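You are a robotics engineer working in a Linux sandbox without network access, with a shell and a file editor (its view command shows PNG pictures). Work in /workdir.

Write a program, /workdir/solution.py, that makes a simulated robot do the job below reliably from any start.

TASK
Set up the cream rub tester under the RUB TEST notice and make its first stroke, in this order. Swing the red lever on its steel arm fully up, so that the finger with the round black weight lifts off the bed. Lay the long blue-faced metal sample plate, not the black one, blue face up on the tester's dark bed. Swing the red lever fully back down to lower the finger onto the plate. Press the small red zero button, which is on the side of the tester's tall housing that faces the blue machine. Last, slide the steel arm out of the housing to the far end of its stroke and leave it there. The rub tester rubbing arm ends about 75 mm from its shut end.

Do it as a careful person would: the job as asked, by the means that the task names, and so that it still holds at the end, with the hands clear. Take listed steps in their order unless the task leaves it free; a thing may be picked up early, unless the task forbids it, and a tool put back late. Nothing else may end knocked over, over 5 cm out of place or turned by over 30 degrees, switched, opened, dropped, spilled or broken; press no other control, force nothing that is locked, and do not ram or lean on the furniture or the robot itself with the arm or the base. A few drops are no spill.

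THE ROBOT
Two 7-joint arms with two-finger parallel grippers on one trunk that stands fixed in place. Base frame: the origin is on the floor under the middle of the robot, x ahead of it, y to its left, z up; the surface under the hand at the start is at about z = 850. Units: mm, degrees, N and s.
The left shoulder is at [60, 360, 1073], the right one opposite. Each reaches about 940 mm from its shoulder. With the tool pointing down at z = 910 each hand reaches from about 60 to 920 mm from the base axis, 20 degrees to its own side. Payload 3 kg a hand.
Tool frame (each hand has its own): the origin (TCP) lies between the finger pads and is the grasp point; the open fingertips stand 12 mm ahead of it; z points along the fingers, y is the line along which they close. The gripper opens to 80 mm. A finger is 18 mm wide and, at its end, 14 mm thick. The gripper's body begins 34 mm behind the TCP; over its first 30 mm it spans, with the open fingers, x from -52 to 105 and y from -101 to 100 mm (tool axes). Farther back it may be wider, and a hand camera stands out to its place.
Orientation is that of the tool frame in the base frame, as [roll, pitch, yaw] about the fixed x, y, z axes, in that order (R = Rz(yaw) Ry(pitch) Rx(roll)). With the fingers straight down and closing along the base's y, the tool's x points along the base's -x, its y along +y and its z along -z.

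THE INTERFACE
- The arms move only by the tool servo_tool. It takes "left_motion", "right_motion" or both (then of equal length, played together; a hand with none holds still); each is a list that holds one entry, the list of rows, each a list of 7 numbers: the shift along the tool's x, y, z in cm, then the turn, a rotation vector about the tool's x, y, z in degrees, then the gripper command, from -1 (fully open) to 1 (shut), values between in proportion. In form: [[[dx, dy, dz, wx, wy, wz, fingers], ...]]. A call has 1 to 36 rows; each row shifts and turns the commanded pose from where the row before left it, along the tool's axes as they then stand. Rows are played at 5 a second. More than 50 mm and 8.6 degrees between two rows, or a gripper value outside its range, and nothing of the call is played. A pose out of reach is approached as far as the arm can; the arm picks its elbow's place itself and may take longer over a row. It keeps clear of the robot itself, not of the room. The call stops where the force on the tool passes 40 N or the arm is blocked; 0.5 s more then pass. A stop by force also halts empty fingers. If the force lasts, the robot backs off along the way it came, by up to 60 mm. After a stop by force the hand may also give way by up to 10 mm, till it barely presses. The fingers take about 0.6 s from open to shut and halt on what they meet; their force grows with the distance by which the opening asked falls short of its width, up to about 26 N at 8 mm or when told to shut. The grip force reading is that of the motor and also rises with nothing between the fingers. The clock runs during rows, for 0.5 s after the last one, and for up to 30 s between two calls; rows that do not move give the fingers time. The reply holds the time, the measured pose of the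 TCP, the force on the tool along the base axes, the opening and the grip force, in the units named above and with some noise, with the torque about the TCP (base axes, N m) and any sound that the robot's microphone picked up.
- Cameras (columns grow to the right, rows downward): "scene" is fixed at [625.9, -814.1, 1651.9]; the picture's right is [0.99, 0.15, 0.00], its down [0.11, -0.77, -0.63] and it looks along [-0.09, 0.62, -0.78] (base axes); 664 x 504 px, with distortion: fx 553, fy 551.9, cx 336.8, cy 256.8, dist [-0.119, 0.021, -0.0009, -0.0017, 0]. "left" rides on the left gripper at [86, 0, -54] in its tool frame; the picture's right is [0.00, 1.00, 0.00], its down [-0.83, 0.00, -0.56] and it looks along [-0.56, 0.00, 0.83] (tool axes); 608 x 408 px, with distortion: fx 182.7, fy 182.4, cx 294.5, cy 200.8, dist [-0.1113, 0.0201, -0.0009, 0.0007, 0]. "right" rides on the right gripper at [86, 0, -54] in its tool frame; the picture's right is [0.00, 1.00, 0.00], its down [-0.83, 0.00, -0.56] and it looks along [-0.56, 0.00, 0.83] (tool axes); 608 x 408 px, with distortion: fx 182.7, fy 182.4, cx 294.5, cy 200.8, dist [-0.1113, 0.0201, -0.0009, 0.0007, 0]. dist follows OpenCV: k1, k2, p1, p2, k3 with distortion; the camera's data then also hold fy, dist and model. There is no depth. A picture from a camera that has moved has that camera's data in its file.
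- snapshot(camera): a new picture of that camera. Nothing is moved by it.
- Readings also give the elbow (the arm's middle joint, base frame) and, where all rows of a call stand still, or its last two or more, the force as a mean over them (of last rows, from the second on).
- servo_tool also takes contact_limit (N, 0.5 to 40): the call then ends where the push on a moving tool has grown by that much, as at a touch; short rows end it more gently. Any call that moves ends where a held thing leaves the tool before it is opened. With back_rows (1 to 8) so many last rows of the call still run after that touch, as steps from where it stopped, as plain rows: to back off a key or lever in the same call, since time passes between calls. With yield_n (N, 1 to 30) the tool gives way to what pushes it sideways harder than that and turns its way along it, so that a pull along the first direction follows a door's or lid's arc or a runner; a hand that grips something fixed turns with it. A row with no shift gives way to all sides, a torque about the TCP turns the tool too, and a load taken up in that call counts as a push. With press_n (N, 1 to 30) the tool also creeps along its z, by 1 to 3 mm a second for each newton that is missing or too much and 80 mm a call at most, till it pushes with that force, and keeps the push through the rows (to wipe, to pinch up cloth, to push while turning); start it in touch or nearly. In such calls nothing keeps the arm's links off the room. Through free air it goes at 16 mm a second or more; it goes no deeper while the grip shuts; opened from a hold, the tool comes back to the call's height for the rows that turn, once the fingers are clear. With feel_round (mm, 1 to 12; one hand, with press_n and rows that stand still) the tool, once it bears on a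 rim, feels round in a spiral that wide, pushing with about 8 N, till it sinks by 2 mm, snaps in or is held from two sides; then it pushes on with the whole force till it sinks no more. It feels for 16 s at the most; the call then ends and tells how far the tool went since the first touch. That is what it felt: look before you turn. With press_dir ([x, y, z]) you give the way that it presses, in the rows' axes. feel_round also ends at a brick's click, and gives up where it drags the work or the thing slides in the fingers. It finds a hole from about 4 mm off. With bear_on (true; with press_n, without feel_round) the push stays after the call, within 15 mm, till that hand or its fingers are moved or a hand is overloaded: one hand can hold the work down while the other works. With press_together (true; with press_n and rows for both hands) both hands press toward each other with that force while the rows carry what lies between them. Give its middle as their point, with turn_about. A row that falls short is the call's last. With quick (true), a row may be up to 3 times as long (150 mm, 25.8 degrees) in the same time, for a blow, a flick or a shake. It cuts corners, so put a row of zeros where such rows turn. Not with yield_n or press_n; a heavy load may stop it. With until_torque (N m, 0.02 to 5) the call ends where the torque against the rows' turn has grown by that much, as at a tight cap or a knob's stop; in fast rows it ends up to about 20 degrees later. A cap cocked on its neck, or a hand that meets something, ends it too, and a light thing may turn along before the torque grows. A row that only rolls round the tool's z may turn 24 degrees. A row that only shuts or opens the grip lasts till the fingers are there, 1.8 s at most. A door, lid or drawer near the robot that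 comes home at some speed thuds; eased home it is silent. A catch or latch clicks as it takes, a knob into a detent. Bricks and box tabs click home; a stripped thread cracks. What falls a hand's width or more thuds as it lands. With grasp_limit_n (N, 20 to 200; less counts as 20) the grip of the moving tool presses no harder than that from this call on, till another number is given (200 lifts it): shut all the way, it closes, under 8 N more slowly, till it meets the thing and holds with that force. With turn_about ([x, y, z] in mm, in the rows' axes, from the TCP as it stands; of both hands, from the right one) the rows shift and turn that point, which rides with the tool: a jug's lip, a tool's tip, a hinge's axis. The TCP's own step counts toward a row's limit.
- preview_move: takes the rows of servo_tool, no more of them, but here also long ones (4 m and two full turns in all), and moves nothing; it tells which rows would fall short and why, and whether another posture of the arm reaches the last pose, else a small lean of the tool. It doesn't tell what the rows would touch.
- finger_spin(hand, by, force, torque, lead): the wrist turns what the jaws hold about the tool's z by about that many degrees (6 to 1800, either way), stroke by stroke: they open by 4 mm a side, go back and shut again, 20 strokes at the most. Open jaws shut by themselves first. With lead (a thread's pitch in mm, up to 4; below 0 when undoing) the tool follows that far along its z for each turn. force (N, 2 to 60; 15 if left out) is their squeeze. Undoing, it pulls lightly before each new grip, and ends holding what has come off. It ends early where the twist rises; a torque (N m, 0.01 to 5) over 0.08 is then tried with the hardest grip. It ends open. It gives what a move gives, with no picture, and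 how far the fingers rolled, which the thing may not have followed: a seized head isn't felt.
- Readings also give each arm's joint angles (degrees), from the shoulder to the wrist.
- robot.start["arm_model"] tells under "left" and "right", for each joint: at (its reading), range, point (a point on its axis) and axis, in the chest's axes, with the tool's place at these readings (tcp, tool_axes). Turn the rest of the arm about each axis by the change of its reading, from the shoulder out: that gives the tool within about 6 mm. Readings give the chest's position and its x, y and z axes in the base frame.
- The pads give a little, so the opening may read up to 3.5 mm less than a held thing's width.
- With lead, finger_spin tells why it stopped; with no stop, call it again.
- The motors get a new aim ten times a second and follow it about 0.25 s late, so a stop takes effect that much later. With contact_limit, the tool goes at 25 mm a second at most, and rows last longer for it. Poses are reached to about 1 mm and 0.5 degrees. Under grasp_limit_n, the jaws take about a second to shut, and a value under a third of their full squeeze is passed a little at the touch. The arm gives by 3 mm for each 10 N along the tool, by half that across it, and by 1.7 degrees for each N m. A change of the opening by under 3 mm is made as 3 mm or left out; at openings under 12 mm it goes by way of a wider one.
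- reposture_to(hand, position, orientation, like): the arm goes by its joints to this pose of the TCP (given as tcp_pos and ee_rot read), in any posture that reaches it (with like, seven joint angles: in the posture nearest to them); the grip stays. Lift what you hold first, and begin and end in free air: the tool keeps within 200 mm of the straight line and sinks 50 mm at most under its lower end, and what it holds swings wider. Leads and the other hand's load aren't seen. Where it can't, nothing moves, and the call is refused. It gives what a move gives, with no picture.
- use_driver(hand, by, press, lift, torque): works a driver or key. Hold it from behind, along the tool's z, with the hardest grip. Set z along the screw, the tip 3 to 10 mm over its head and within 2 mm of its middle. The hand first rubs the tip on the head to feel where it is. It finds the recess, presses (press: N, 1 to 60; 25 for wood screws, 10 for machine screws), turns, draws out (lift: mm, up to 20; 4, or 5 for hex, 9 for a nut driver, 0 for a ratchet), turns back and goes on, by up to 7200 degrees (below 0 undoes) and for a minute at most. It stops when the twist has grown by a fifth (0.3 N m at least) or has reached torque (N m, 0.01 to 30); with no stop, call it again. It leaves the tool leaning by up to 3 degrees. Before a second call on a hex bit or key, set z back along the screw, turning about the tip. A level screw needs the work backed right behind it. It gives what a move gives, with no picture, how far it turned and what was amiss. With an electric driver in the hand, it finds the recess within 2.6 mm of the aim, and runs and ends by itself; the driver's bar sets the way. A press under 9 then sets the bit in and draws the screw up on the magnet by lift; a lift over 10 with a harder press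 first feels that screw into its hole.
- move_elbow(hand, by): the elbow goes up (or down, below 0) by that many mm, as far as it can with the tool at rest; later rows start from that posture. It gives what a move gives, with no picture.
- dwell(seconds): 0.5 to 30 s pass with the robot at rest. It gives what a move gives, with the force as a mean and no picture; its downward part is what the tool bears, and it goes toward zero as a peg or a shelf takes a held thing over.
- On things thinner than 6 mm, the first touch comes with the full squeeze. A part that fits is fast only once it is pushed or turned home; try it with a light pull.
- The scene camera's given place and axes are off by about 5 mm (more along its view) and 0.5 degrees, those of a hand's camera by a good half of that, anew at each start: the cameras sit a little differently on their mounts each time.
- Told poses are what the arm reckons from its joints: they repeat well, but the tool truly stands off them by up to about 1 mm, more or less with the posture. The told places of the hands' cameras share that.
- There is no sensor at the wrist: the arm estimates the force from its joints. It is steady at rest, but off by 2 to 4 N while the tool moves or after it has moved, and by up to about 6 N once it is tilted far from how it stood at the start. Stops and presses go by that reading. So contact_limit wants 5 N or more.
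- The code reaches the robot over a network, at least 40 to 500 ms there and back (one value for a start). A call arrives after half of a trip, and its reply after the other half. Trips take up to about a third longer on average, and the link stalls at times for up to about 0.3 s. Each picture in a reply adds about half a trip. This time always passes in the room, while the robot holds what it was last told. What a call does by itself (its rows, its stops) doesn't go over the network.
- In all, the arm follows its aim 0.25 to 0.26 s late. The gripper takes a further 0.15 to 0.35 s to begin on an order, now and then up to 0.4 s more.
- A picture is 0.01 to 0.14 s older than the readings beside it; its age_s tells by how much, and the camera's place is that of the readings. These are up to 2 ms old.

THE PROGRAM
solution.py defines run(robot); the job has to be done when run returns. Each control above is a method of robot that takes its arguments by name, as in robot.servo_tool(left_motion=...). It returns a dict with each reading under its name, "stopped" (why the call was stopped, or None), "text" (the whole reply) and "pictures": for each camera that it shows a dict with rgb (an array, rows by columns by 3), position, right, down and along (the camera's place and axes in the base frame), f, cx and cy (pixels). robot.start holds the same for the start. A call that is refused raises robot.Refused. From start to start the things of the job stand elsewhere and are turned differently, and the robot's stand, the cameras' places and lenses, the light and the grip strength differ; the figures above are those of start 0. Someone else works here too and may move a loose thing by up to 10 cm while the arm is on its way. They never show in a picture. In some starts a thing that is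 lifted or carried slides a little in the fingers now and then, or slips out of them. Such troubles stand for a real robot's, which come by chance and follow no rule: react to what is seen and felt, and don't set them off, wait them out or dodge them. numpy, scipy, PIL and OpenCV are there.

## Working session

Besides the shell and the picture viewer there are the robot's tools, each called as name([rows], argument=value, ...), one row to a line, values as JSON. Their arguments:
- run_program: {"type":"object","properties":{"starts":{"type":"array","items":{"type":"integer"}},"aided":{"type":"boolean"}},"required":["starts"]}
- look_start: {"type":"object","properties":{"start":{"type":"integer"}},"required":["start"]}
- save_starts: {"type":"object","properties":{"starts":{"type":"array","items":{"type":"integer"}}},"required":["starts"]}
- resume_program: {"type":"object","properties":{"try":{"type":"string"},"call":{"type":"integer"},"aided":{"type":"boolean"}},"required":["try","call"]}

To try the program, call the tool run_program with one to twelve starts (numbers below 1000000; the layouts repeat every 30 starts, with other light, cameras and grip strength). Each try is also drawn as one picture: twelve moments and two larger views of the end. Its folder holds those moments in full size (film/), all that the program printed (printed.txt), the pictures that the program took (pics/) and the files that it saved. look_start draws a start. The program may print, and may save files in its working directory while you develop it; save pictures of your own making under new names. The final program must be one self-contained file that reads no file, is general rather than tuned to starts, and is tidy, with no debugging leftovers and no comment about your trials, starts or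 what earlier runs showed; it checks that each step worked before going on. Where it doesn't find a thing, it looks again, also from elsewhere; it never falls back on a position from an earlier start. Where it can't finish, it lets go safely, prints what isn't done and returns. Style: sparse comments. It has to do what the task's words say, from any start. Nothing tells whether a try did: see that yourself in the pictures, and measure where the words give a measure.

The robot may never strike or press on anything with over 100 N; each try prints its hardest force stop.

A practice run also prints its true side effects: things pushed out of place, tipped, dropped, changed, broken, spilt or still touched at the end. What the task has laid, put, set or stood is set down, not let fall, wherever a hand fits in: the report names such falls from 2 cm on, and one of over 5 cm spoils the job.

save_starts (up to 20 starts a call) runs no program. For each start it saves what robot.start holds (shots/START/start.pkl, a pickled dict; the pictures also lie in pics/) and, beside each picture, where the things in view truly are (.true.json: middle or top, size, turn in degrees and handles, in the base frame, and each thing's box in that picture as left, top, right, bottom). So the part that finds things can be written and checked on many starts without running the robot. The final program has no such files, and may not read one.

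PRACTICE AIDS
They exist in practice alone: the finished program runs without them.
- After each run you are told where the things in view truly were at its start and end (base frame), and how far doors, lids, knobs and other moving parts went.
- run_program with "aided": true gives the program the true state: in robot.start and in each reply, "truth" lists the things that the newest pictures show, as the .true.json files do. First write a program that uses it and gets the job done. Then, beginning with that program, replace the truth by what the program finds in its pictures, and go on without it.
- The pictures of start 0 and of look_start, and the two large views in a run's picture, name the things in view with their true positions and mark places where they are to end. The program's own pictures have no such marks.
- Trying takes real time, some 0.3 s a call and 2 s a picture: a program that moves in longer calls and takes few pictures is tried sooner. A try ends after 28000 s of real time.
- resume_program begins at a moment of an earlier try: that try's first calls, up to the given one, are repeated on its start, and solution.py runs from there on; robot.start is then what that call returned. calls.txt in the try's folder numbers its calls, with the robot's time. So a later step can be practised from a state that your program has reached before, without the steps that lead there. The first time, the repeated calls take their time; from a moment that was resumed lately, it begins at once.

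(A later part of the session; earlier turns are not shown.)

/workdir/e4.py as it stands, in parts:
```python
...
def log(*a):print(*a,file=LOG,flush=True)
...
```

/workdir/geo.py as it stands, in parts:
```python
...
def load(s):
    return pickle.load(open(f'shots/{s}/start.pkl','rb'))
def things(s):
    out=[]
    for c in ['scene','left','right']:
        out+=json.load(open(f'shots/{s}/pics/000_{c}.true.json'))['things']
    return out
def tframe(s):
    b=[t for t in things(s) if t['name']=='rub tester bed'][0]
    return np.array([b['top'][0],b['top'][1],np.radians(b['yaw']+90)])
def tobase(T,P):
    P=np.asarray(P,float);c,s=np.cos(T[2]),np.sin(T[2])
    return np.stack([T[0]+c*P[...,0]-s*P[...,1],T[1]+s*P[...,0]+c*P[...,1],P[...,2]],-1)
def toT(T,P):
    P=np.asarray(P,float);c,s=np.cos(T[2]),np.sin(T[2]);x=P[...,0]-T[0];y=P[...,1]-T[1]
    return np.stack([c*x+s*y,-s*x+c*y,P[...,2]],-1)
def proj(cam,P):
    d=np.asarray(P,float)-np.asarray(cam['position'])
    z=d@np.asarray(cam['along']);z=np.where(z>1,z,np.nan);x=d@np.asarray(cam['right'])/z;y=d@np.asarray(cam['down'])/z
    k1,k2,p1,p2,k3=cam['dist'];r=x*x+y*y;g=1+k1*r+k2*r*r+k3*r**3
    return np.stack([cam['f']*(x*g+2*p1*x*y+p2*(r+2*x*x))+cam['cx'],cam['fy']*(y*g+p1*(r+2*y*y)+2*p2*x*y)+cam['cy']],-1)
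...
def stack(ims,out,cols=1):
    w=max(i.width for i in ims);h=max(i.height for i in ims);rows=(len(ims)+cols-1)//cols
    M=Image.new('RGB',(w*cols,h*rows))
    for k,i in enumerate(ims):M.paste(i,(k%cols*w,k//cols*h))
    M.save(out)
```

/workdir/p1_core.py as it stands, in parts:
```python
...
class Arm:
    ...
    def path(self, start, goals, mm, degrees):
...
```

```bash
cd /workdir && ls && cat p1_core.py
```

```text
btn.py
clr.py
crop.py
e1.py
e2.py
e3.py
e4.py
geo.py
handview.py
lib0.py
mont.py
p1_core.py
p3a.py
pics
reach.py
runs
shots
solution.py
start0
tab.py
"""Set up the rub tester and make its first stroke.

Equipment sizes are in the tester's frame (mm): origin on the floor under the middle of the bed,
x from the operator's side to the wall, y from the housing to the bed's free end, z up.
"""
import cv2
import numpy as np
from scipy.optimize import least_squares
from scipy.spatial.transform import Rotation

BENCH, BED, BENCH_EDGE = 850.0, 880.0, -265.0
PIVOT = np.array([-18.0, -98.0, 936.0])
LEVER_UP = 50.0
BUTTON = np.array([0.0, -322.0, 970.0])
STROKE = 78.0
PLATE = np.array([160.0, 55.0, 7.0])
TIP = 12.0
OPEN = 80.0
DOWN = np.diag([-1.0, 1.0, -1.0])
UP = np.array([0.0, 0.0, 1.0])

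TESTER = np.array([
    [(-58, -326, 850), (58, 98, 884)],
    [(-41, -324, 880), (41, -200, 1015)],
    [(-60, -271, 895), (-40, -239, 976)],
    [(-126, -265, 895), (-40, -245, 915)],
    [(-24, -200, 926), (10, -48, 944)],
    [(-24, -165, 926), (-12, -93, 990)],
    [(-26, -86, 946), (26, -34, 1006)],
], float)
FURNITURE = np.array([
    [(-78, 258, 850), (340, 900, 1280)],
    [(-100, 256, 1270), (340, 900, 1390)],
    [(-130, -900, 850), (200, -505, 1075)],
    [(335, -1500, 0), (400, 1500, 2500)],
], float)


class Unfinished(Exception):
    pass


def rot(axis, degrees):
    return Rotation.from_rotvec(np.radians(degrees) * np.eye(3)['xyz'.index(axis)]).as_matrix()


def rotvec(R):
    return Rotation.from_matrix(R).as_rotvec()


def wrap(angle, period=360.0):
    return (angle + period / 2) % period - period / 2


def down(yaw=0.0):
    return rot('z', yaw) @ DOWN


class Pose:
    def __init__(self, p, R):
        self.p, self.R = np.array(p, float), R

    def __matmul__(self, other):
        return Pose(self.p + self.R @ other.p, self.R @ other.R)

    def __add__(self, shift):
        return Pose(self.p + shift, self.R)

    def __call__(self, points):
        return self.p + np.asarray(points, float) @ self.R.T

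    def inv(self):
        return Pose(-self.R.T @ self.p, self.R.T)

    def at_height(self, z):
        return Pose([self.p[0], self.p[1], z], self.R)

    def apart(self, other):
        return np.linalg.norm(self.p - other.p), np.degrees(np.linalg.norm(rotvec(self.R.T @ other.R)))

    @property
    def yaw(self):
        return np.degrees(np.arctan2(self.R[1, 0], self.R[0, 0]))


def shell(lo, hi, step=14.0):
    axes = [np.linspace(a, b, int(np.ceil((b - a) / step)) + 1) for a, b in zip(lo, hi)]
    points = np.array(np.meshgrid(*axes)).reshape(3, -1).T
    return points[np.any(np.isclose(points, lo) | np.isclose(points, hi), axis=1)]


def distance(points, boxes):
    """Signed distance from each point to the nearest box."""
    d = np.maximum(boxes[:, 0] - points[:, None], points[:, None] - boxes[:, 1])
    return (np.linalg.norm(np.maximum(d, 0), axis=2) + np.minimum(d.max(axis=2), 0)).min(axis=1)


HAND_BODY = np.vstack([
    shell((-22, -101, -105), (22, 101, -34)),
    shell((-53, -18, -88), (-22, 18, -50)),
    shell((72, -16, -86), (114, 16, -44)),
    shell((-64, -64, -155), (45, 64, -105), 22.0),
])


def hand_points(gap):
    finger = np.vstack([shell((-9, 0, -10), (9, 14, TIP)), shell((-10, 4, -34), (10, 26, -22))]) + (0, gap / 2, 0)
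    return np.vstack([HAND_BODY, finger, finger * (1, -1, 1)])


class Chain:
    """Kinematics of one arm in the base frame."""

    def __init__(self, start, side):
        model = start['arm_model'][side]
        chest = Pose(start['chest position'], np.array(start['chest axes']).T)
        self.zero = np.array(model['at'], float)
        self.low, self.high = np.array(model['range'], float).T
        self.points = chest(model['point'])
        self.axes = np.array(model['axis']) @ chest.R.T
        self.axes /= np.linalg.norm(self.axes, axis=1)[:, None]
        self.tool = chest @ Pose(model['tcp'], Rotation.from_matrix(np.array(model['tool_axes']).T).as_matrix())

    def forward(self, q):
        turns = Rotation.from_rotvec(self.axes * np.radians(q - self.zero)[:, None]).as_matrix()
        moved, points, axes = Pose(np.zeros(3), np.eye(3)), [], []
        for point, axis, turn in zip(self.points, self.axes, turns):
            points.append(moved(point))
            axes.append(moved.R @ axis)
            moved = moved @ Pose(point - turn @ point, turn)
        return moved @ self.tool, np.array(points), np.array(axes)

    def inverse(self, goal, q, rounds=30):
        """Joints near q that reach the goal, and by how much they miss it (mm)."""
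        q = np.array(q, float)
        for _ in range(rounds):
            tool, points, axes = self.forward(q)
            error = np.r_[goal.p - tool.p, 200 * rotvec(goal.R @ tool.R.T)]
            miss = np.linalg.norm(error)
            if miss < 0.5:
                break
            jacobian = np.vstack([np.cross(axes, tool.p - points).T, 200 * axes.T])
            for _ in range(2):
                step = np.degrees(jacobian.T @ np.linalg.solve(jacobian @ jacobian.T + 100 * np.eye(6), error))
                step *= min(1.0, 20 / (np.abs(step).max() + 1e-9))
                jacobian[:, (q + step < self.low) | (q + step > self.high)] = 0
            q = np.clip(q + step, self.low, self.high)
        return q, miss

    def spheres(self, q):
        """Centres and radii of balls that cover the links."""
        tool, points, axes = self.forward(q)
        wrist = points[5]
        parts = [(np.linspace(points[3], wrist, 9), 62),
                 (np.linspace(wrist - 75 * axes[5], wrist + 75 * axes[5], 5), 54),
                 (tool(np.linspace((0, 0, -150), (0, 0, -255), 4)), 48)]
        return np.vstack([c for c, _ in parts]), np.concatenate([np.full(len(c), r) for c, r in parts])


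class Arm:
    """Moves one arm; poses are in the base frame."""

    def __init__(self, robot, side):
        self.robot, self.side = robot, side
        self.sign = 1 if side == 'left' else -1
        self.chain = Chain(robot.start, side)
        self.reply = robot.start
        self.aim = self.pose
        self.opening = OPEN

    def read(self, name):
        return np.array(self.reply[f'{self.side}_{name}'], float)

    @property
    def pose(self):
        return Pose(self.read('tcp_pos'), Rotation.from_euler('xyz', self.read('ee_rot'), degrees=True).as_matrix())

    @property
    def joints(self):
        return self.read('joint angles')

    @property
    def gap(self):
        return float(self.read('finger_gap'))

    def swing_and_twist(self, pose):
        """Lean of the tool and its turn about the vertical, unwrapped to the range of the last joint."""
        z = pose.R[:, 2]
        axis = np.cross(-UP, z)
        swing = axis / max(np.linalg.norm(axis), 1e-9) * np.arccos(np.clip(-z[2], -1, 1))
        twist = Pose(pose.p, Rotation.from_rotvec(-swing).as_matrix() @ pose.R @ DOWN).yaw
        out = pose.p - self.chain.points[0]
        middle = np.degrees(np.arctan2(out[1], out[0])) - 45 * self.sign
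        return swing, middle + wrap(twist - middle)

    def path(self, start, goals, mm, degrees):
        poses = []
        for goal in goals:
            (s0, t0), (s1, t1) = self.swing_and_twist(start), self.swing_and_twist(goal)
            if start.apart(goal)[1] < 15:
                t1 = t0 + wrap(t1 - t0)
            turn = np.degrees(np.linalg.norm(s1 - s0)) + abs(t1 - t0)
            count = int(max(1, np.ceil(start.apart(goal)[0] / mm), np.ceil(turn / degrees)))
            for f in np.arange(1, count + 1) / count:
                swing = Rotation.from_rotvec(s0 + f * (s1 - s0)).as_matrix()
                poses.append(Pose(start.p + f * (goal.p - start.p), swing @ down(t0 + f * (t1 - t0))))
            start = goal
        return poses

    def play(self, poses, **options):
        """Runs through the poses, one a row; False if the robot stopped on the way."""
        for first in range(0, len(poses), 36):
            rows = []
            for pose in poses[first:first + 36]:
                step = self.aim.inv() @ pose
                rows.append([*(step.p / 10).tolist(), *np.degrees(rotvec(step.R)).tolist(), 1 - 2 * self.opening / OPEN])
                self.aim = pose
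            self.reply = self.robot.servo_tool(**{self.side + '_motion': [rows]}, **options)
            if self.reply['stopped']:
                self.aim = self.pose
                return False
        return True

    def move(self, *goals, mm=30.0, degrees=7.0, **options):
        return self.play(self.path(self.aim, goals, mm, degrees), **options)

    def grip(self, opening):
        self.opening = float(opening)
        self.play([self.aim] * 4)

    def rest(self, seconds=0.5):
        self.reply = self.robot.dwell(seconds=seconds)
```

```bash
cd /workdir && cat p3a.py && cat e4.py && cat geo.py
```

```text
def ahead(lean, yaw=0.0):
    return rot('z', yaw) @ rot('y', -lean)


ACROSS = down(-90)
HOOK, HOOK_GAP = ahead(48, -7) @ down(-68), 70.0
PRESS = rot('x', 38) @ ahead(45) @ down(-78)
SLIDE = Pose((-7, -112, 944), rot('x', 15) @ ACROSS)
GRIP_OFFSET = 38.0
LAY = Pose((0, GRIP_OFFSET, BED + TIP + 1), ACROSS)
SURVEY = [Pose((-50, -110, 1075), down()), Pose((-40, -140, 1090), down(55)), Pose((-30, 10, 1060), ACROSS)]


def lever_axes(angle):
    """Directions along the lever and square to it."""
    c, s = np.cos(np.radians(angle)), np.sin(np.radians(angle))
    return np.array([0, -c, s]), np.array([0, s, c])


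def on_lever(angle, radius, across=0.0):
    along, normal = lever_axes(angle)
    return PIVOT + radius * along + across * normal


def hook_pose(angle):
    """The lower finger's pad lies under the lever, its tip just short of the steel arm."""
    pad = np.array([(x, -HOOK_GAP / 2, z) for x in (-9, 9) for z in np.linspace(-8, TIP, 41)]) @ HOOK.T
    x = -12.5 - pad[:, 0].max()
    pad = pad[pad[:, 0] + x > -23]
    p = on_lever(angle, 58, -5) - pad[np.argmax(pad[:, 2])]
    return Pose((x, p[1], p[2]), HOOK)


def pinch_pose(angle):
    """The fingertips hold the lever's end by its sides."""
    return Pose(on_lever(angle, 57) + (0, 0, 5), ACROSS)


def push_pose(angle):
    """The far finger's tip stands on the lever, just short of the steel arm."""
    p = on_lever(angle, 55, 5)
    return Pose((-28.5 - OPEN / 2, p[1] + 9, p[2] + TIP), ACROSS)


def button_pose():
    """A corner of the far finger touches the middle of the button."""
    tip = np.array([(x, OPEN / 2 + y, TIP) for x in (-9, 9) for y in (0, 14)]) @ PRESS.T
    return Pose(BUTTON - tip[np.argmax(tip[:, 1])], PRESS)


class Base:
    def __init__(self, robot):
        self.robot = robot
        self.arms = [Arm(robot, 'right'), Arm(robot, 'left')]
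        self.frame = None
        self.working = None

    def local(self, arm):
        return self.frame.inv() @ arm.pose

    def force(self, arm):
        return self.frame.R.T @ arm.read('force')

    def move(self, arm, *goals, **options):
        return arm.move(*(self.frame @ goal for goal in goals), **options)

    def room(self, arm, pose, q, tester=True):
        """Least distance of the hand and the links from the fixed things."""
        inverse = self.frame.inv()
        centres, radii = arm.chain.spheres(q)
        links = distance(inverse(centres), np.vstack([FURNITURE, TESTER])) - radii
        hand = distance((inverse @ pose)(hand_points(OPEN)), np.vstack([FURNITURE, TESTER]) if tester else FURNITURE)
        return min(links.min(), hand.min())

    def posture(self, arm, goal):
        """Joints with which the arm reaches a pose of the tester's frame, or None."""
        q = arm.joints
        for pose in arm.path(arm.pose, [self.frame @ goal], 150, 40):
            q, miss = arm.chain.inverse(pose, q)
        points = arm.chain.forward(q)[1]
        return q if miss < 1 and np.linalg.norm(points[5] - points[0]) < 713 else None

    def route_room(self, arm, route):
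        q, least = arm.joints, np.inf
        for pose in arm.path(arm.pose, [self.frame @ goal for goal in route], 30, 12):
            q, miss = arm.chain.inverse(pose, q)
            least = min(least, self.room(arm, pose, q) - max(0.0, miss - 3))
        return least

    def travel(self, arm, goal, opening=None):
        """Takes the empty hand to a pose by a route that keeps clear of the fixed things."""
        start = self.local(arm)
        height = max(start.p[2], goal.p[2], 1090)
        routes = [[goal], [start.at_height(height), goal.at_height(height), goal]]
        for back in (-170, -260):
            away = [pose.at_height(height) + (min(0, back - pose.p[0]), 0, 0) for pose in (start, goal)]
            routes += [[away[0], goal], [away[0], away[1], goal],
                       [start.at_height(height), *away, goal.at_height(height), goal]]
        best, chosen = -np.inf, None
        for route in routes:
            room = self.route_room(arm, route)
            if room > best + 3:
                best, chosen = room, route
            if best > 25:
                break
        log('travel', arm.side, np.round(goal.p), 'route', len(chosen), 'room', round(best))
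        if opening is not None:
            arm.opening = opening
        self.move(arm, *chosen, mm=35)
        self.settle(arm, goal)

    def settle(self, arm, goal, within=1.5):
        """Corrects what a free move left over."""
        for _ in range(3):
            shift, turn = self.local(arm).apart(goal)
            if shift < within and turn < 1:
                return True
            log('settle', round(shift, 1), round(turn, 1), arm.joints.round(), arm.reply['stopped'])
            arm.aim = arm.pose
            self.move(arm, goal, mm=20)
        return self.local(arm).apart(goal)[0] < 3

    def park(self, arm):
        shoulder = arm.chain.points[0]
        for angle, radius in ((30 if arm.sign > 0 else 5, 310), (-20, 340), (-45, 420)):
            p = shoulder + rot('z', arm.sign * angle) @ (radius, 0, 130)
            goal = self.frame.inv() @ Pose(p, down())
            q = self.posture(arm, goal)
            if q is not None and self.room(arm, self.frame @ goal, q) > 50:
                return self.travel(arm, goal)

    def take_over(self, arm):
        """Parks the other arm before this one works."""
        if arm is not self.working:
            self.park(next(other for other in self.arms if other is not arm))
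            self.working = arm
        return arm

    def arm_for(self, *goals):
        for arm in self.arms:
            if all(self.posture(arm, goal) is not None for goal in goals):
                return self.take_over(arm)
        raise Unfinished('neither arm reaches the tester')

import pickle
LOG=open('log.txt','w')
def log(*a):print(*a,file=LOG,flush=True)
np.set_printoptions(suppress=True,precision=1)
class E(Base):
    def truth(s,n,arm):
        return [t.get('now') for t in arm.reply['truth'] if n in t['name']]
    def snap(s,arm,name):
        r=s.robot.snapshot(camera=arm.side)
        pickle.dump({'pic':r['pictures'][arm.side],'tool':(arm.pose.p,arm.pose.R),'frame':(s.frame.p,s.frame.R),'gap':arm.gap,'truth':r['truth']},open(name+'.pkl','wb'))
    def show(s,arm,tag,n):
        log(tag,s.local(arm).p,'lag',s.frame.R.T@(arm.aim.p-arm.pose.p),'F',s.force(arm),arm.gap,arm.joints.round(),s.truth(n,arm),s.truth('rubbing',arm),(arm.reply['stopped'] or '')[:60],arm.reply.get('heard'))
    def swing(s,arm,pose_at,a,end,step):
        angles=np.arange(-20,80.);heights=[pose_at(x).p[2] for x in angles];sg=np.sign(end-a);lag=4*sg
        for k in range(14):
            nxt=a+sg*min(step,abs(end-a)+2)
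            ok=s.move(arm,pose_at(nxt)+(0,0,lag),mm=2.5)
            z=s.local(arm).p[2];lag=arm.aim.p[2]-z;new=np.interp(z,heights,angles)
            s.show(arm,f'{pose_at.__name__[:4]} {nxt:.1f}>{new:.1f}','lever')
            stalled=k>1 and sg*(new-a)<0.3*sg*(nxt-a);a=new
            if not ok or stalled or sg*(a-end)>=0 or np.linalg.norm(s.force(arm))>35:break
        return a
def run(robot):
    j=E(robot)
    b=[t for t in robot.start['truth'] if t['name']=='rub tester bed'][0]
    j.frame=Pose([*b['top'][:2],0],rot('z',b['yaw']+90))
    arm=j.arm_for(LAY,hook_pose(0),SLIDE)
    for i,v in enumerate(SURVEY):
        j.travel(arm,v);j.snap(arm,f'v{i}')
    low=hook_pose(0)+(0,0,-6)
    j.travel(arm,low+(-55,0,45),HOOK_GAP);j.snap(arm,'v3')
    j.move(arm,low+(-25,0,0));j.settle(arm,low+(-25,0,0))
    j.move(arm,low,mm=6,contact_limit=8);j.show(arm,'in','lever')
    a=j.swing(arm,hook_pose,0,30,8)
    out=j.local(arm)+(0,-2,-6);j.move(arm,out,out+(-45,0,0),mm=8);j.show(arm,'out','lever')
    j.travel(arm,SURVEY[0],OPEN);j.snap(arm,'mid');a=j.truth('lever',arm)[0];sl=np.array([0,j.truth('rubbing',arm)[0],0])
    top=pinch_pose(a)+sl
    j.travel(arm,top.at_height(1040),34);j.snap(arm,'mid2');j.move(arm,top+(0,0,25));j.settle(arm,top+(0,0,25))
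    j.move(arm,top,mm=5,contact_limit=6);arm.grip(0);j.show(arm,'pinch','lever')
    j.swing(arm,pinch_pose,a,54,5);arm.aim=arm.pose;j.move(arm,j.local(arm));arm.grip(34);j.show(arm,'open','lever')
    j.move(arm,j.local(arm).at_height(1050));j.snap(arm,'up2')
    j.travel(arm,SURVEY[0],OPEN);j.snap(arm,'up1');a=j.truth('lever',arm)[0]
    top=push_pose(a)+(0,4,8)
    j.travel(arm,top.at_height(1050));j.move(arm,top,mm=15);j.settle(arm,top)
    j.swing(arm,push_pose,a,-5,10)
    j.move(arm,push_pose(0).at_height(1050));j.snap(arm,'dn0');j.show(arm,'off','lever')
import json,pickle,numpy as np,cv2
from PIL import Image,ImageDraw
def load(s):
    return pickle.load(open(f'shots/{s}/start.pkl','rb'))
def things(s):
    out=[]
    for c in ['scene','left','right']:
        out+=json.load(open(f'shots/{s}/pics/000_{c}.true.json'))['things']
    return out
def tframe(s):
    b=[t for t in things(s) if t['name']=='rub tester bed'][0]
    return np.array([b['top'][0],b['top'][1],np.radians(b['yaw']+90)])
def tobase(T,P):
    P=np.asarray(P,float);c,s=np.cos(T[2]),np.sin(T[2])
    return np.stack([T[0]+c*P[...,0]-s*P[...,1],T[1]+s*P[...,0]+c*P[...,1],P[...,2]],-1)
def toT(T,P):
    P=np.asarray(P,float);c,s=np.cos(T[2]),np.sin(T[2]);x=P[...,0]-T[0];y=P[...,1]-T[1]
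    return np.stack([c*x+s*y,-s*x+c*y,P[...,2]],-1)
def proj(cam,P):
    d=np.asarray(P,float)-np.asarray(cam['position'])
    z=d@np.asarray(cam['along']);z=np.where(z>1,z,np.nan);x=d@np.asarray(cam['right'])/z;y=d@np.asarray(cam['down'])/z
    k1,k2,p1,p2,k3=cam['dist'];r=x*x+y*y;g=1+k1*r+k2*r*r+k3*r**3
    return np.stack([cam['f']*(x*g+2*p1*x*y+p2*(r+2*x*x))+cam['cx'],cam['fy']*(y*g+p1*(r+2*y*y)+2*p2*x*y)+cam['cy']],-1)
def ray(cam,uv):
    uv=np.asarray(uv,float).reshape(-1,1,2)
    K=np.array([[cam['f'],0,cam['cx']],[0,cam['fy'],cam['cy']],[0,0,1]])
    n=cv2.undistortPointsIter(uv,K,np.asarray(cam['dist'],float),None,None,(3,100,1e-9)).reshape(-1,2)
    return n[:,:1]*np.asarray(cam['right'])+n[:,1:]*np.asarray(cam['down'])+np.asarray(cam['along'])
def loadpic(p):
    c=json.load(open(p[:-4]+'.json'));c['rgb']=np.array(Image.open(p).convert('RGB'));return c
def rect(cam,T,axis,val,a,b,sc,step=20,grid=True):
    A=np.arange(a[0],a[1],1/sc*np.sign(a[1]-a[0]));B=np.arange(b[0],b[1],1/sc*np.sign(b[1]-b[0]))
    AA,BB=np.meshgrid(A,B);V=np.full_like(AA,val)
    P={'z':np.stack([BB,AA,V],-1),'x':np.stack([V,AA,BB],-1),'y':np.stack([AA,V,BB],-1)}[axis]
    uv=np.nan_to_num(proj(cam,tobase(T,P)),nan=-10).astype(np.float32)
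    im=Image.fromarray(cv2.remap(cam['rgb'],uv[...,0],uv[...,1],cv2.INTER_CUBIC))
    d=ImageDraw.Draw(im,'RGBA')
    for v in range(-2000,2000,step):
        if min(a)<=v<=max(a):
            x=abs(v-a[0])*sc
            d.line([(x,0),(x,im.height if grid else 8)],fill=(255,255,0,70));d.text((x+1,0),str(v),fill=(255,255,0))
        if min(b)<=v<=max(b):
            y=abs(v-b[0])*sc
            d.line([(0,y),(im.width if grid else 8,y)],fill=(255,255,0,70));d.text((0,y),str(v),fill=(255,255,0))
    return im
def stack(ims,out,cols=1):
    w=max(i.width for i in ims);h=max(i.height for i in ims);rows=(len(ims)+cols-1)//cols
    M=Image.new('RGB',(w*cols,h*rows))
    for k,i in enumerate(ims):M.paste(i,(k%cols*w,k//cols*h))
    M.save(out)
```

View /workdir/start0/pics/000_scene.png

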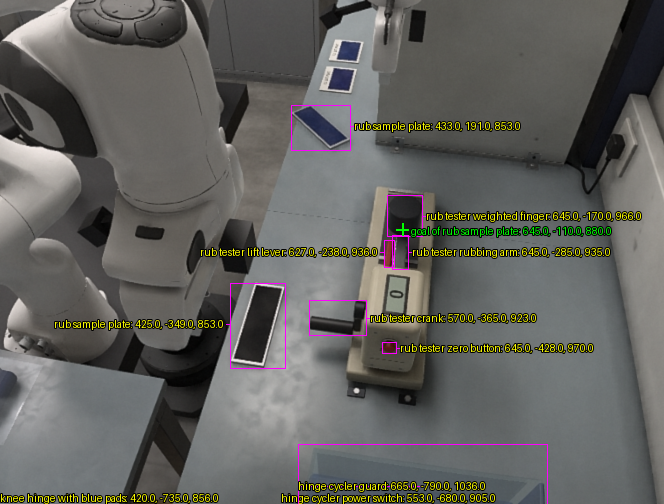

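```bash
cd /workdir && cat mont.py && python3 - <<'E'
import pickle
from PIL import Image
from geo import *
ims=[]
for r,ns in (('008_start20',['v0','v1','v2']),('009_start3',['v0','v1','v2'])):
    for n in ns:
        d=pickle.load(open(f'runs/{r}/{n}.pkl','rb'))
        ims.append(Image.fromarray(d['pic']['rgb']))
stack(ims,'/tmp/a.png',3)
print({k:v for k,v in d['pic'].items() if k!='rgb'})
print(d['truth'])
E
```

```text
import sys
from PIL import Image,ImageDraw
def mont(files,out,cols,scale=1.0,labels=None):
    ims=[Image.open(f).convert('RGB') for f in files]
    w=max(i.width for i in ims);h=max(i.height for i in ims)
    w=int(w*scale);h=int(h*scale)
    rows=(len(ims)+cols-1)//cols
    M=Image.new('RGB',(w*cols,h*rows))
    for k,i in enumerate(ims):
        i=i.resize((int(i.width*scale),int(i.height*scale)),Image.LANCZOS)
        ImageDraw.Draw(i).text((4,4),labels[k] if labels else files[k],fill=(255,255,0))
        M.paste(i,((k%cols)*w,(k//cols)*h))
    M.save(out)
if __name__=='__main__':
    mont(sys.argv[4:],sys.argv[1],int(sys.argv[2]),float(sys.argv[3]))
{'position': array([ 515.1,  423.6, 1115.2]), 'right': array([0.7065, 0.7077, 0.0024]), 'down': array([ 0.5838, -0.5849,  0.5632]), 'along': array([ 0.4   , -0.3965, -0.8264]), 'f': 182.7, 'cx': 294.5, 'cy': 200.8, 'fy': 182.4, 'dist': array([-0.1113,  0.0201, -0.0009,  0.0007,  0.    ]), 'model': 'radial', 'age_s': 0.091}
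[{'name': 'rub tester lift lever', 'centre': [683.0, 275.0, 936.0], 'handles': [[697.0, 261.0, 936.0]], 'moves': 'turns', 'axis': [-0.71, -0.71, 0.0], 'pivot': [661.0, 296.0, 936.0], 'now': -0.0, 'shut_open': [0.0, 50.0]}, {'name': 'rub sample plate', 'centre': [448.0, 331.0, 853.0], 'size': [160.0, 55.0, 7.0], 'yaw': -130.0, 'tilt': 0, 'foot_top_z': [850.0, 857.0]}, {'name': 'rub tester bed', 'top': [605.0, 378.0, 880.0], 'size': [170.0, 90.0], 'yaw': -45.0}, {'name': 'rub tester zero button', 'centre': [829.0, 154.0, 970.0], 'handles': [[832.0, 151.0, 970.0]], 'moves': 'slides', 'axis': [-0.71, 0.71, 0.0], 'now': -0.0, 'shut_open': [0.0, 4.0]}, {'name': 'rub tester rubbing arm', 'centre': [728.0, 255.0, 935.0], 'moves': 'slides', 'axis': [-0.71, 0.71, 0.0], 'now': 0.0, 'shut_open': [0.0, 85.0]}, {'name': 'rub tester weighted finger', 'centre': [647.0, 336.0, 966.0], 'moves': 'slides', 'axis': [0.0, 0.0, 1.0], 'now': -0.0, 'shut_open': [0.0, 20.0]}, {'name': 'rub tester crank', 'centre': [732.0, 145.0, 923.0], 'handles': [[718.0, 132.0, 905.0]], 'moves': 'turns', 'axis': [-0.71, -0.71, 0.0], 'pivot': [755.0, 168.0, 960.0], 'now': 0.0, 'shut_open': [0.0, 360.0]}, {'name': 'sealed test bag', 'centre': [427.0, -436.0, 867.0], 'size': [140.0, 268.0, 34.0], 'yaw': 135.0, 'tilt': 0, 'foot_top_z': [850.0, 884.0]}, {'name': 'seal tester lid', 'centre': [539.0, -681.0, 990.0], 'handles': [[431.0, -573.0, 995.0]], 'moves': 'turns', 'axis': [0.71, 0.71, 0.0], 'pivot': [629.0, -771.0, 990.0], 'now': -0.0, 'shut_open': [0.0, 85.0]}, {'name': 'rub sample plate', 'centre': [660.0, 12.0, 853.0], 'size': [160.0, 55.0, 7.0], 'yaw': -45.0, 'tilt': 0, 'foot_top_z': [850.0, 857.0]}]
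```

View /tmp/a.png

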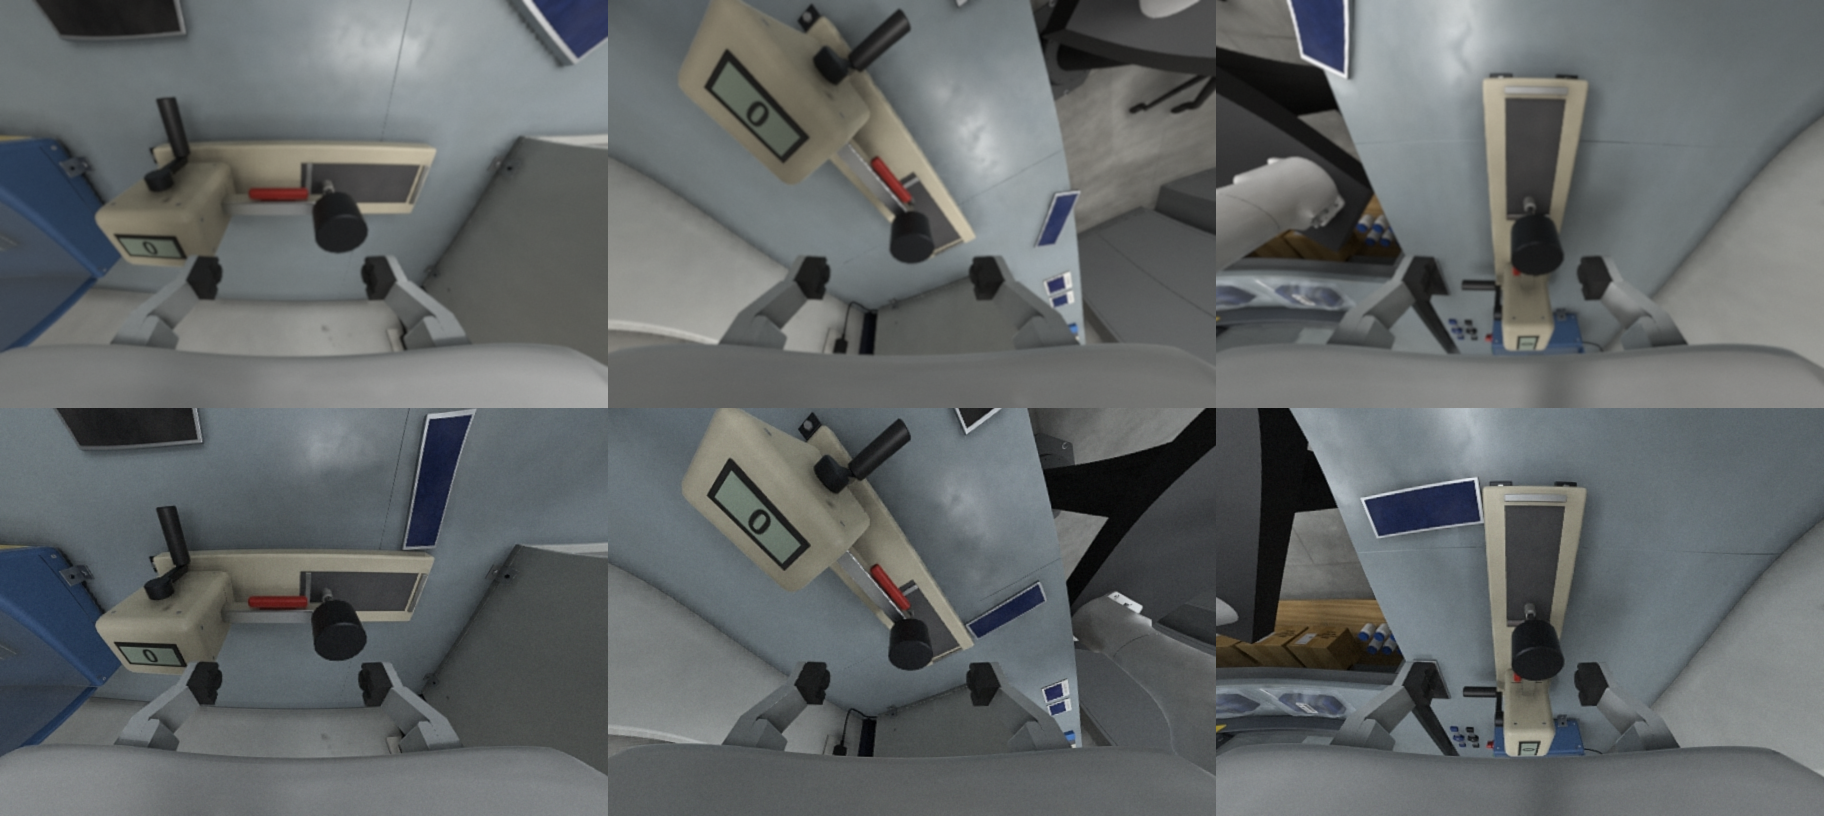

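```bash
cd /workdir && cat > col.py <<'E'
from geo import *
np.set_printoptions(suppress=True,precision=2,linewidth=200)
def samp(cam,P):
    uv=proj(cam,P);ok=np.isfinite(uv).all(1)&(uv[:,0]>1)&(uv[:,1]>1)&(uv[:,0]<cam['rgb'].shape[1]-2)&(uv[:,1]<cam['rgb'].shape[0]-2)
    if ok.sum()<2:return None
    uv=uv[ok].round().astype(int);return np.median(cam['rgb'][uv[:,1],uv[:,0]].astype(float),0)
def g(xs,ys,z):return np.array([(x,y,z) for x in xs for y in ys],float)
res={}
for s in range(30):
    st=load(s);T=tframe(s)
    pl=[t for t in things(s) if t['name']=='rub sample plate']
    pl=max(pl,key=lambda t:toT(T,t['centre'])[1])
    PT=np.array([*pl['centre'][:2],np.radians(pl['yaw'])])
    for c,cam in st['pictures'].items():
        parts=dict(base=tobase(T,g([-46,46],range(-60,70,10),880)),top=tobase(T,g([-28,28],range(-290,-220,10),1015)),mat=tobase(T,g([-20,0,20],range(20,70,10),880)),
          bench=tobase(T,g([-150,-100,120,200],range(-200,100,40),850)),red=tobase(T,g([-18],range(-150,-110,5),940)),blue=tobase(PT,g(range(-60,61,10),[-10,0,10],857)),wt=tobase(T,g([-10,0,10],[-70,-60,-50],986)))
        for k,P in parts.items():
            v=samp(cam,P)
            if v is not None:res.setdefault(k,[]).append(v)
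        res.setdefault('mean',[]).append(cam['rgb'].reshape(-1,3).mean(0))
        res.setdefault('median',[]).append(np.median(cam['rgb'].reshape(-1,3),0))
for k,v in res.items():
    v=np.array(v)+1;L=np.log(v)
    print(k,len(v),'G',np.percentile(v[:,1],[5,25,50,75,95]),'r-g',np.percentile(L[:,0]-L[:,1],[5,25,50,75,95]),'b-g',np.percentile(L[:,2]-L[:,1],[5,25,50,75,95]))
E
python3 col.py; python3 - <<'E'
import sys;sys.path.insert(0,'/workdir')
import os;os.chdir('/workdir')
from geo import *
ims=[]
for s in (1,5,9,14,21,26):
    st=load(s)
    for c in ('scene','left','right'):
        im=Image.fromarray(st['pictures'][c]['rgb']);ims.append(im.resize((int(im.width*300/im.height),300)))
stack(ims[:9],'/tmp/a.png',3);stack(ims[9:],'/tmp/b.png',3)
stack([Image.open('/tmp/a.png'),Image.open('/tmp/b.png')],'/tmp/a.png',1)
E
```

```text
base 90 G [111.2  143.12 169.75 184.5  203.82] r-g [-0.02  0.01  0.03  0.04  0.07] b-g [-0.15 -0.12 -0.1  -0.08 -0.04]
top 88 G [106.   129.88 152.75 182.88 210.5 ] r-g [-0.09 -0.04 -0.01  0.03  0.06] b-g [-0.14 -0.11 -0.06 -0.03  0.04]
mat 90 G [49.9  69.25 76.   82.   91.55] r-g [-0.05 -0.03  0.    0.01  0.06] b-g [-0.03  0.    0.01  0.03  0.05]
bench 90 G [115.9  127.38 139.25 145.38 163.1 ] r-g [-0.12 -0.1  -0.08 -0.05 -0.02] b-g [-0.01  0.01  0.03  0.04  0.06]
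red 88 G [ 35.2  47.   56.   88.  181.8] r-g [-0.02  0.38  0.92  1.06  1.19] b-g [-0.16 -0.11 -0.06 -0.02  0.01]
blue 90 G [42.  48.  54.  58.  65.1] r-g [-0.26 -0.22 -0.2  -0.17 -0.12] b-g [0.45 0.48 0.5  0.52 0.56]
wt 88 G [ 29.35  36.    41.    72.75 129.9 ] r-g [-0.09 -0.06 -0.03 -0.02  0.02] b-g [-0.03  0.01  0.05  0.07  0.1 ]
mean 90 G [ 96.24 105.66 111.02 115.36 124.78] r-g [-0.07 -0.05 -0.03 -0.01  0.02] b-g [-0.04 -0.02  0.    0.02  0.04]
median 90 G [ 97.45 109.   112.5  118.   128.  ] r-g [-0.08 -0.05 -0.03 -0.02  0.01] b-g [-0.04 -0.02  0.    0.02  0.04]
```

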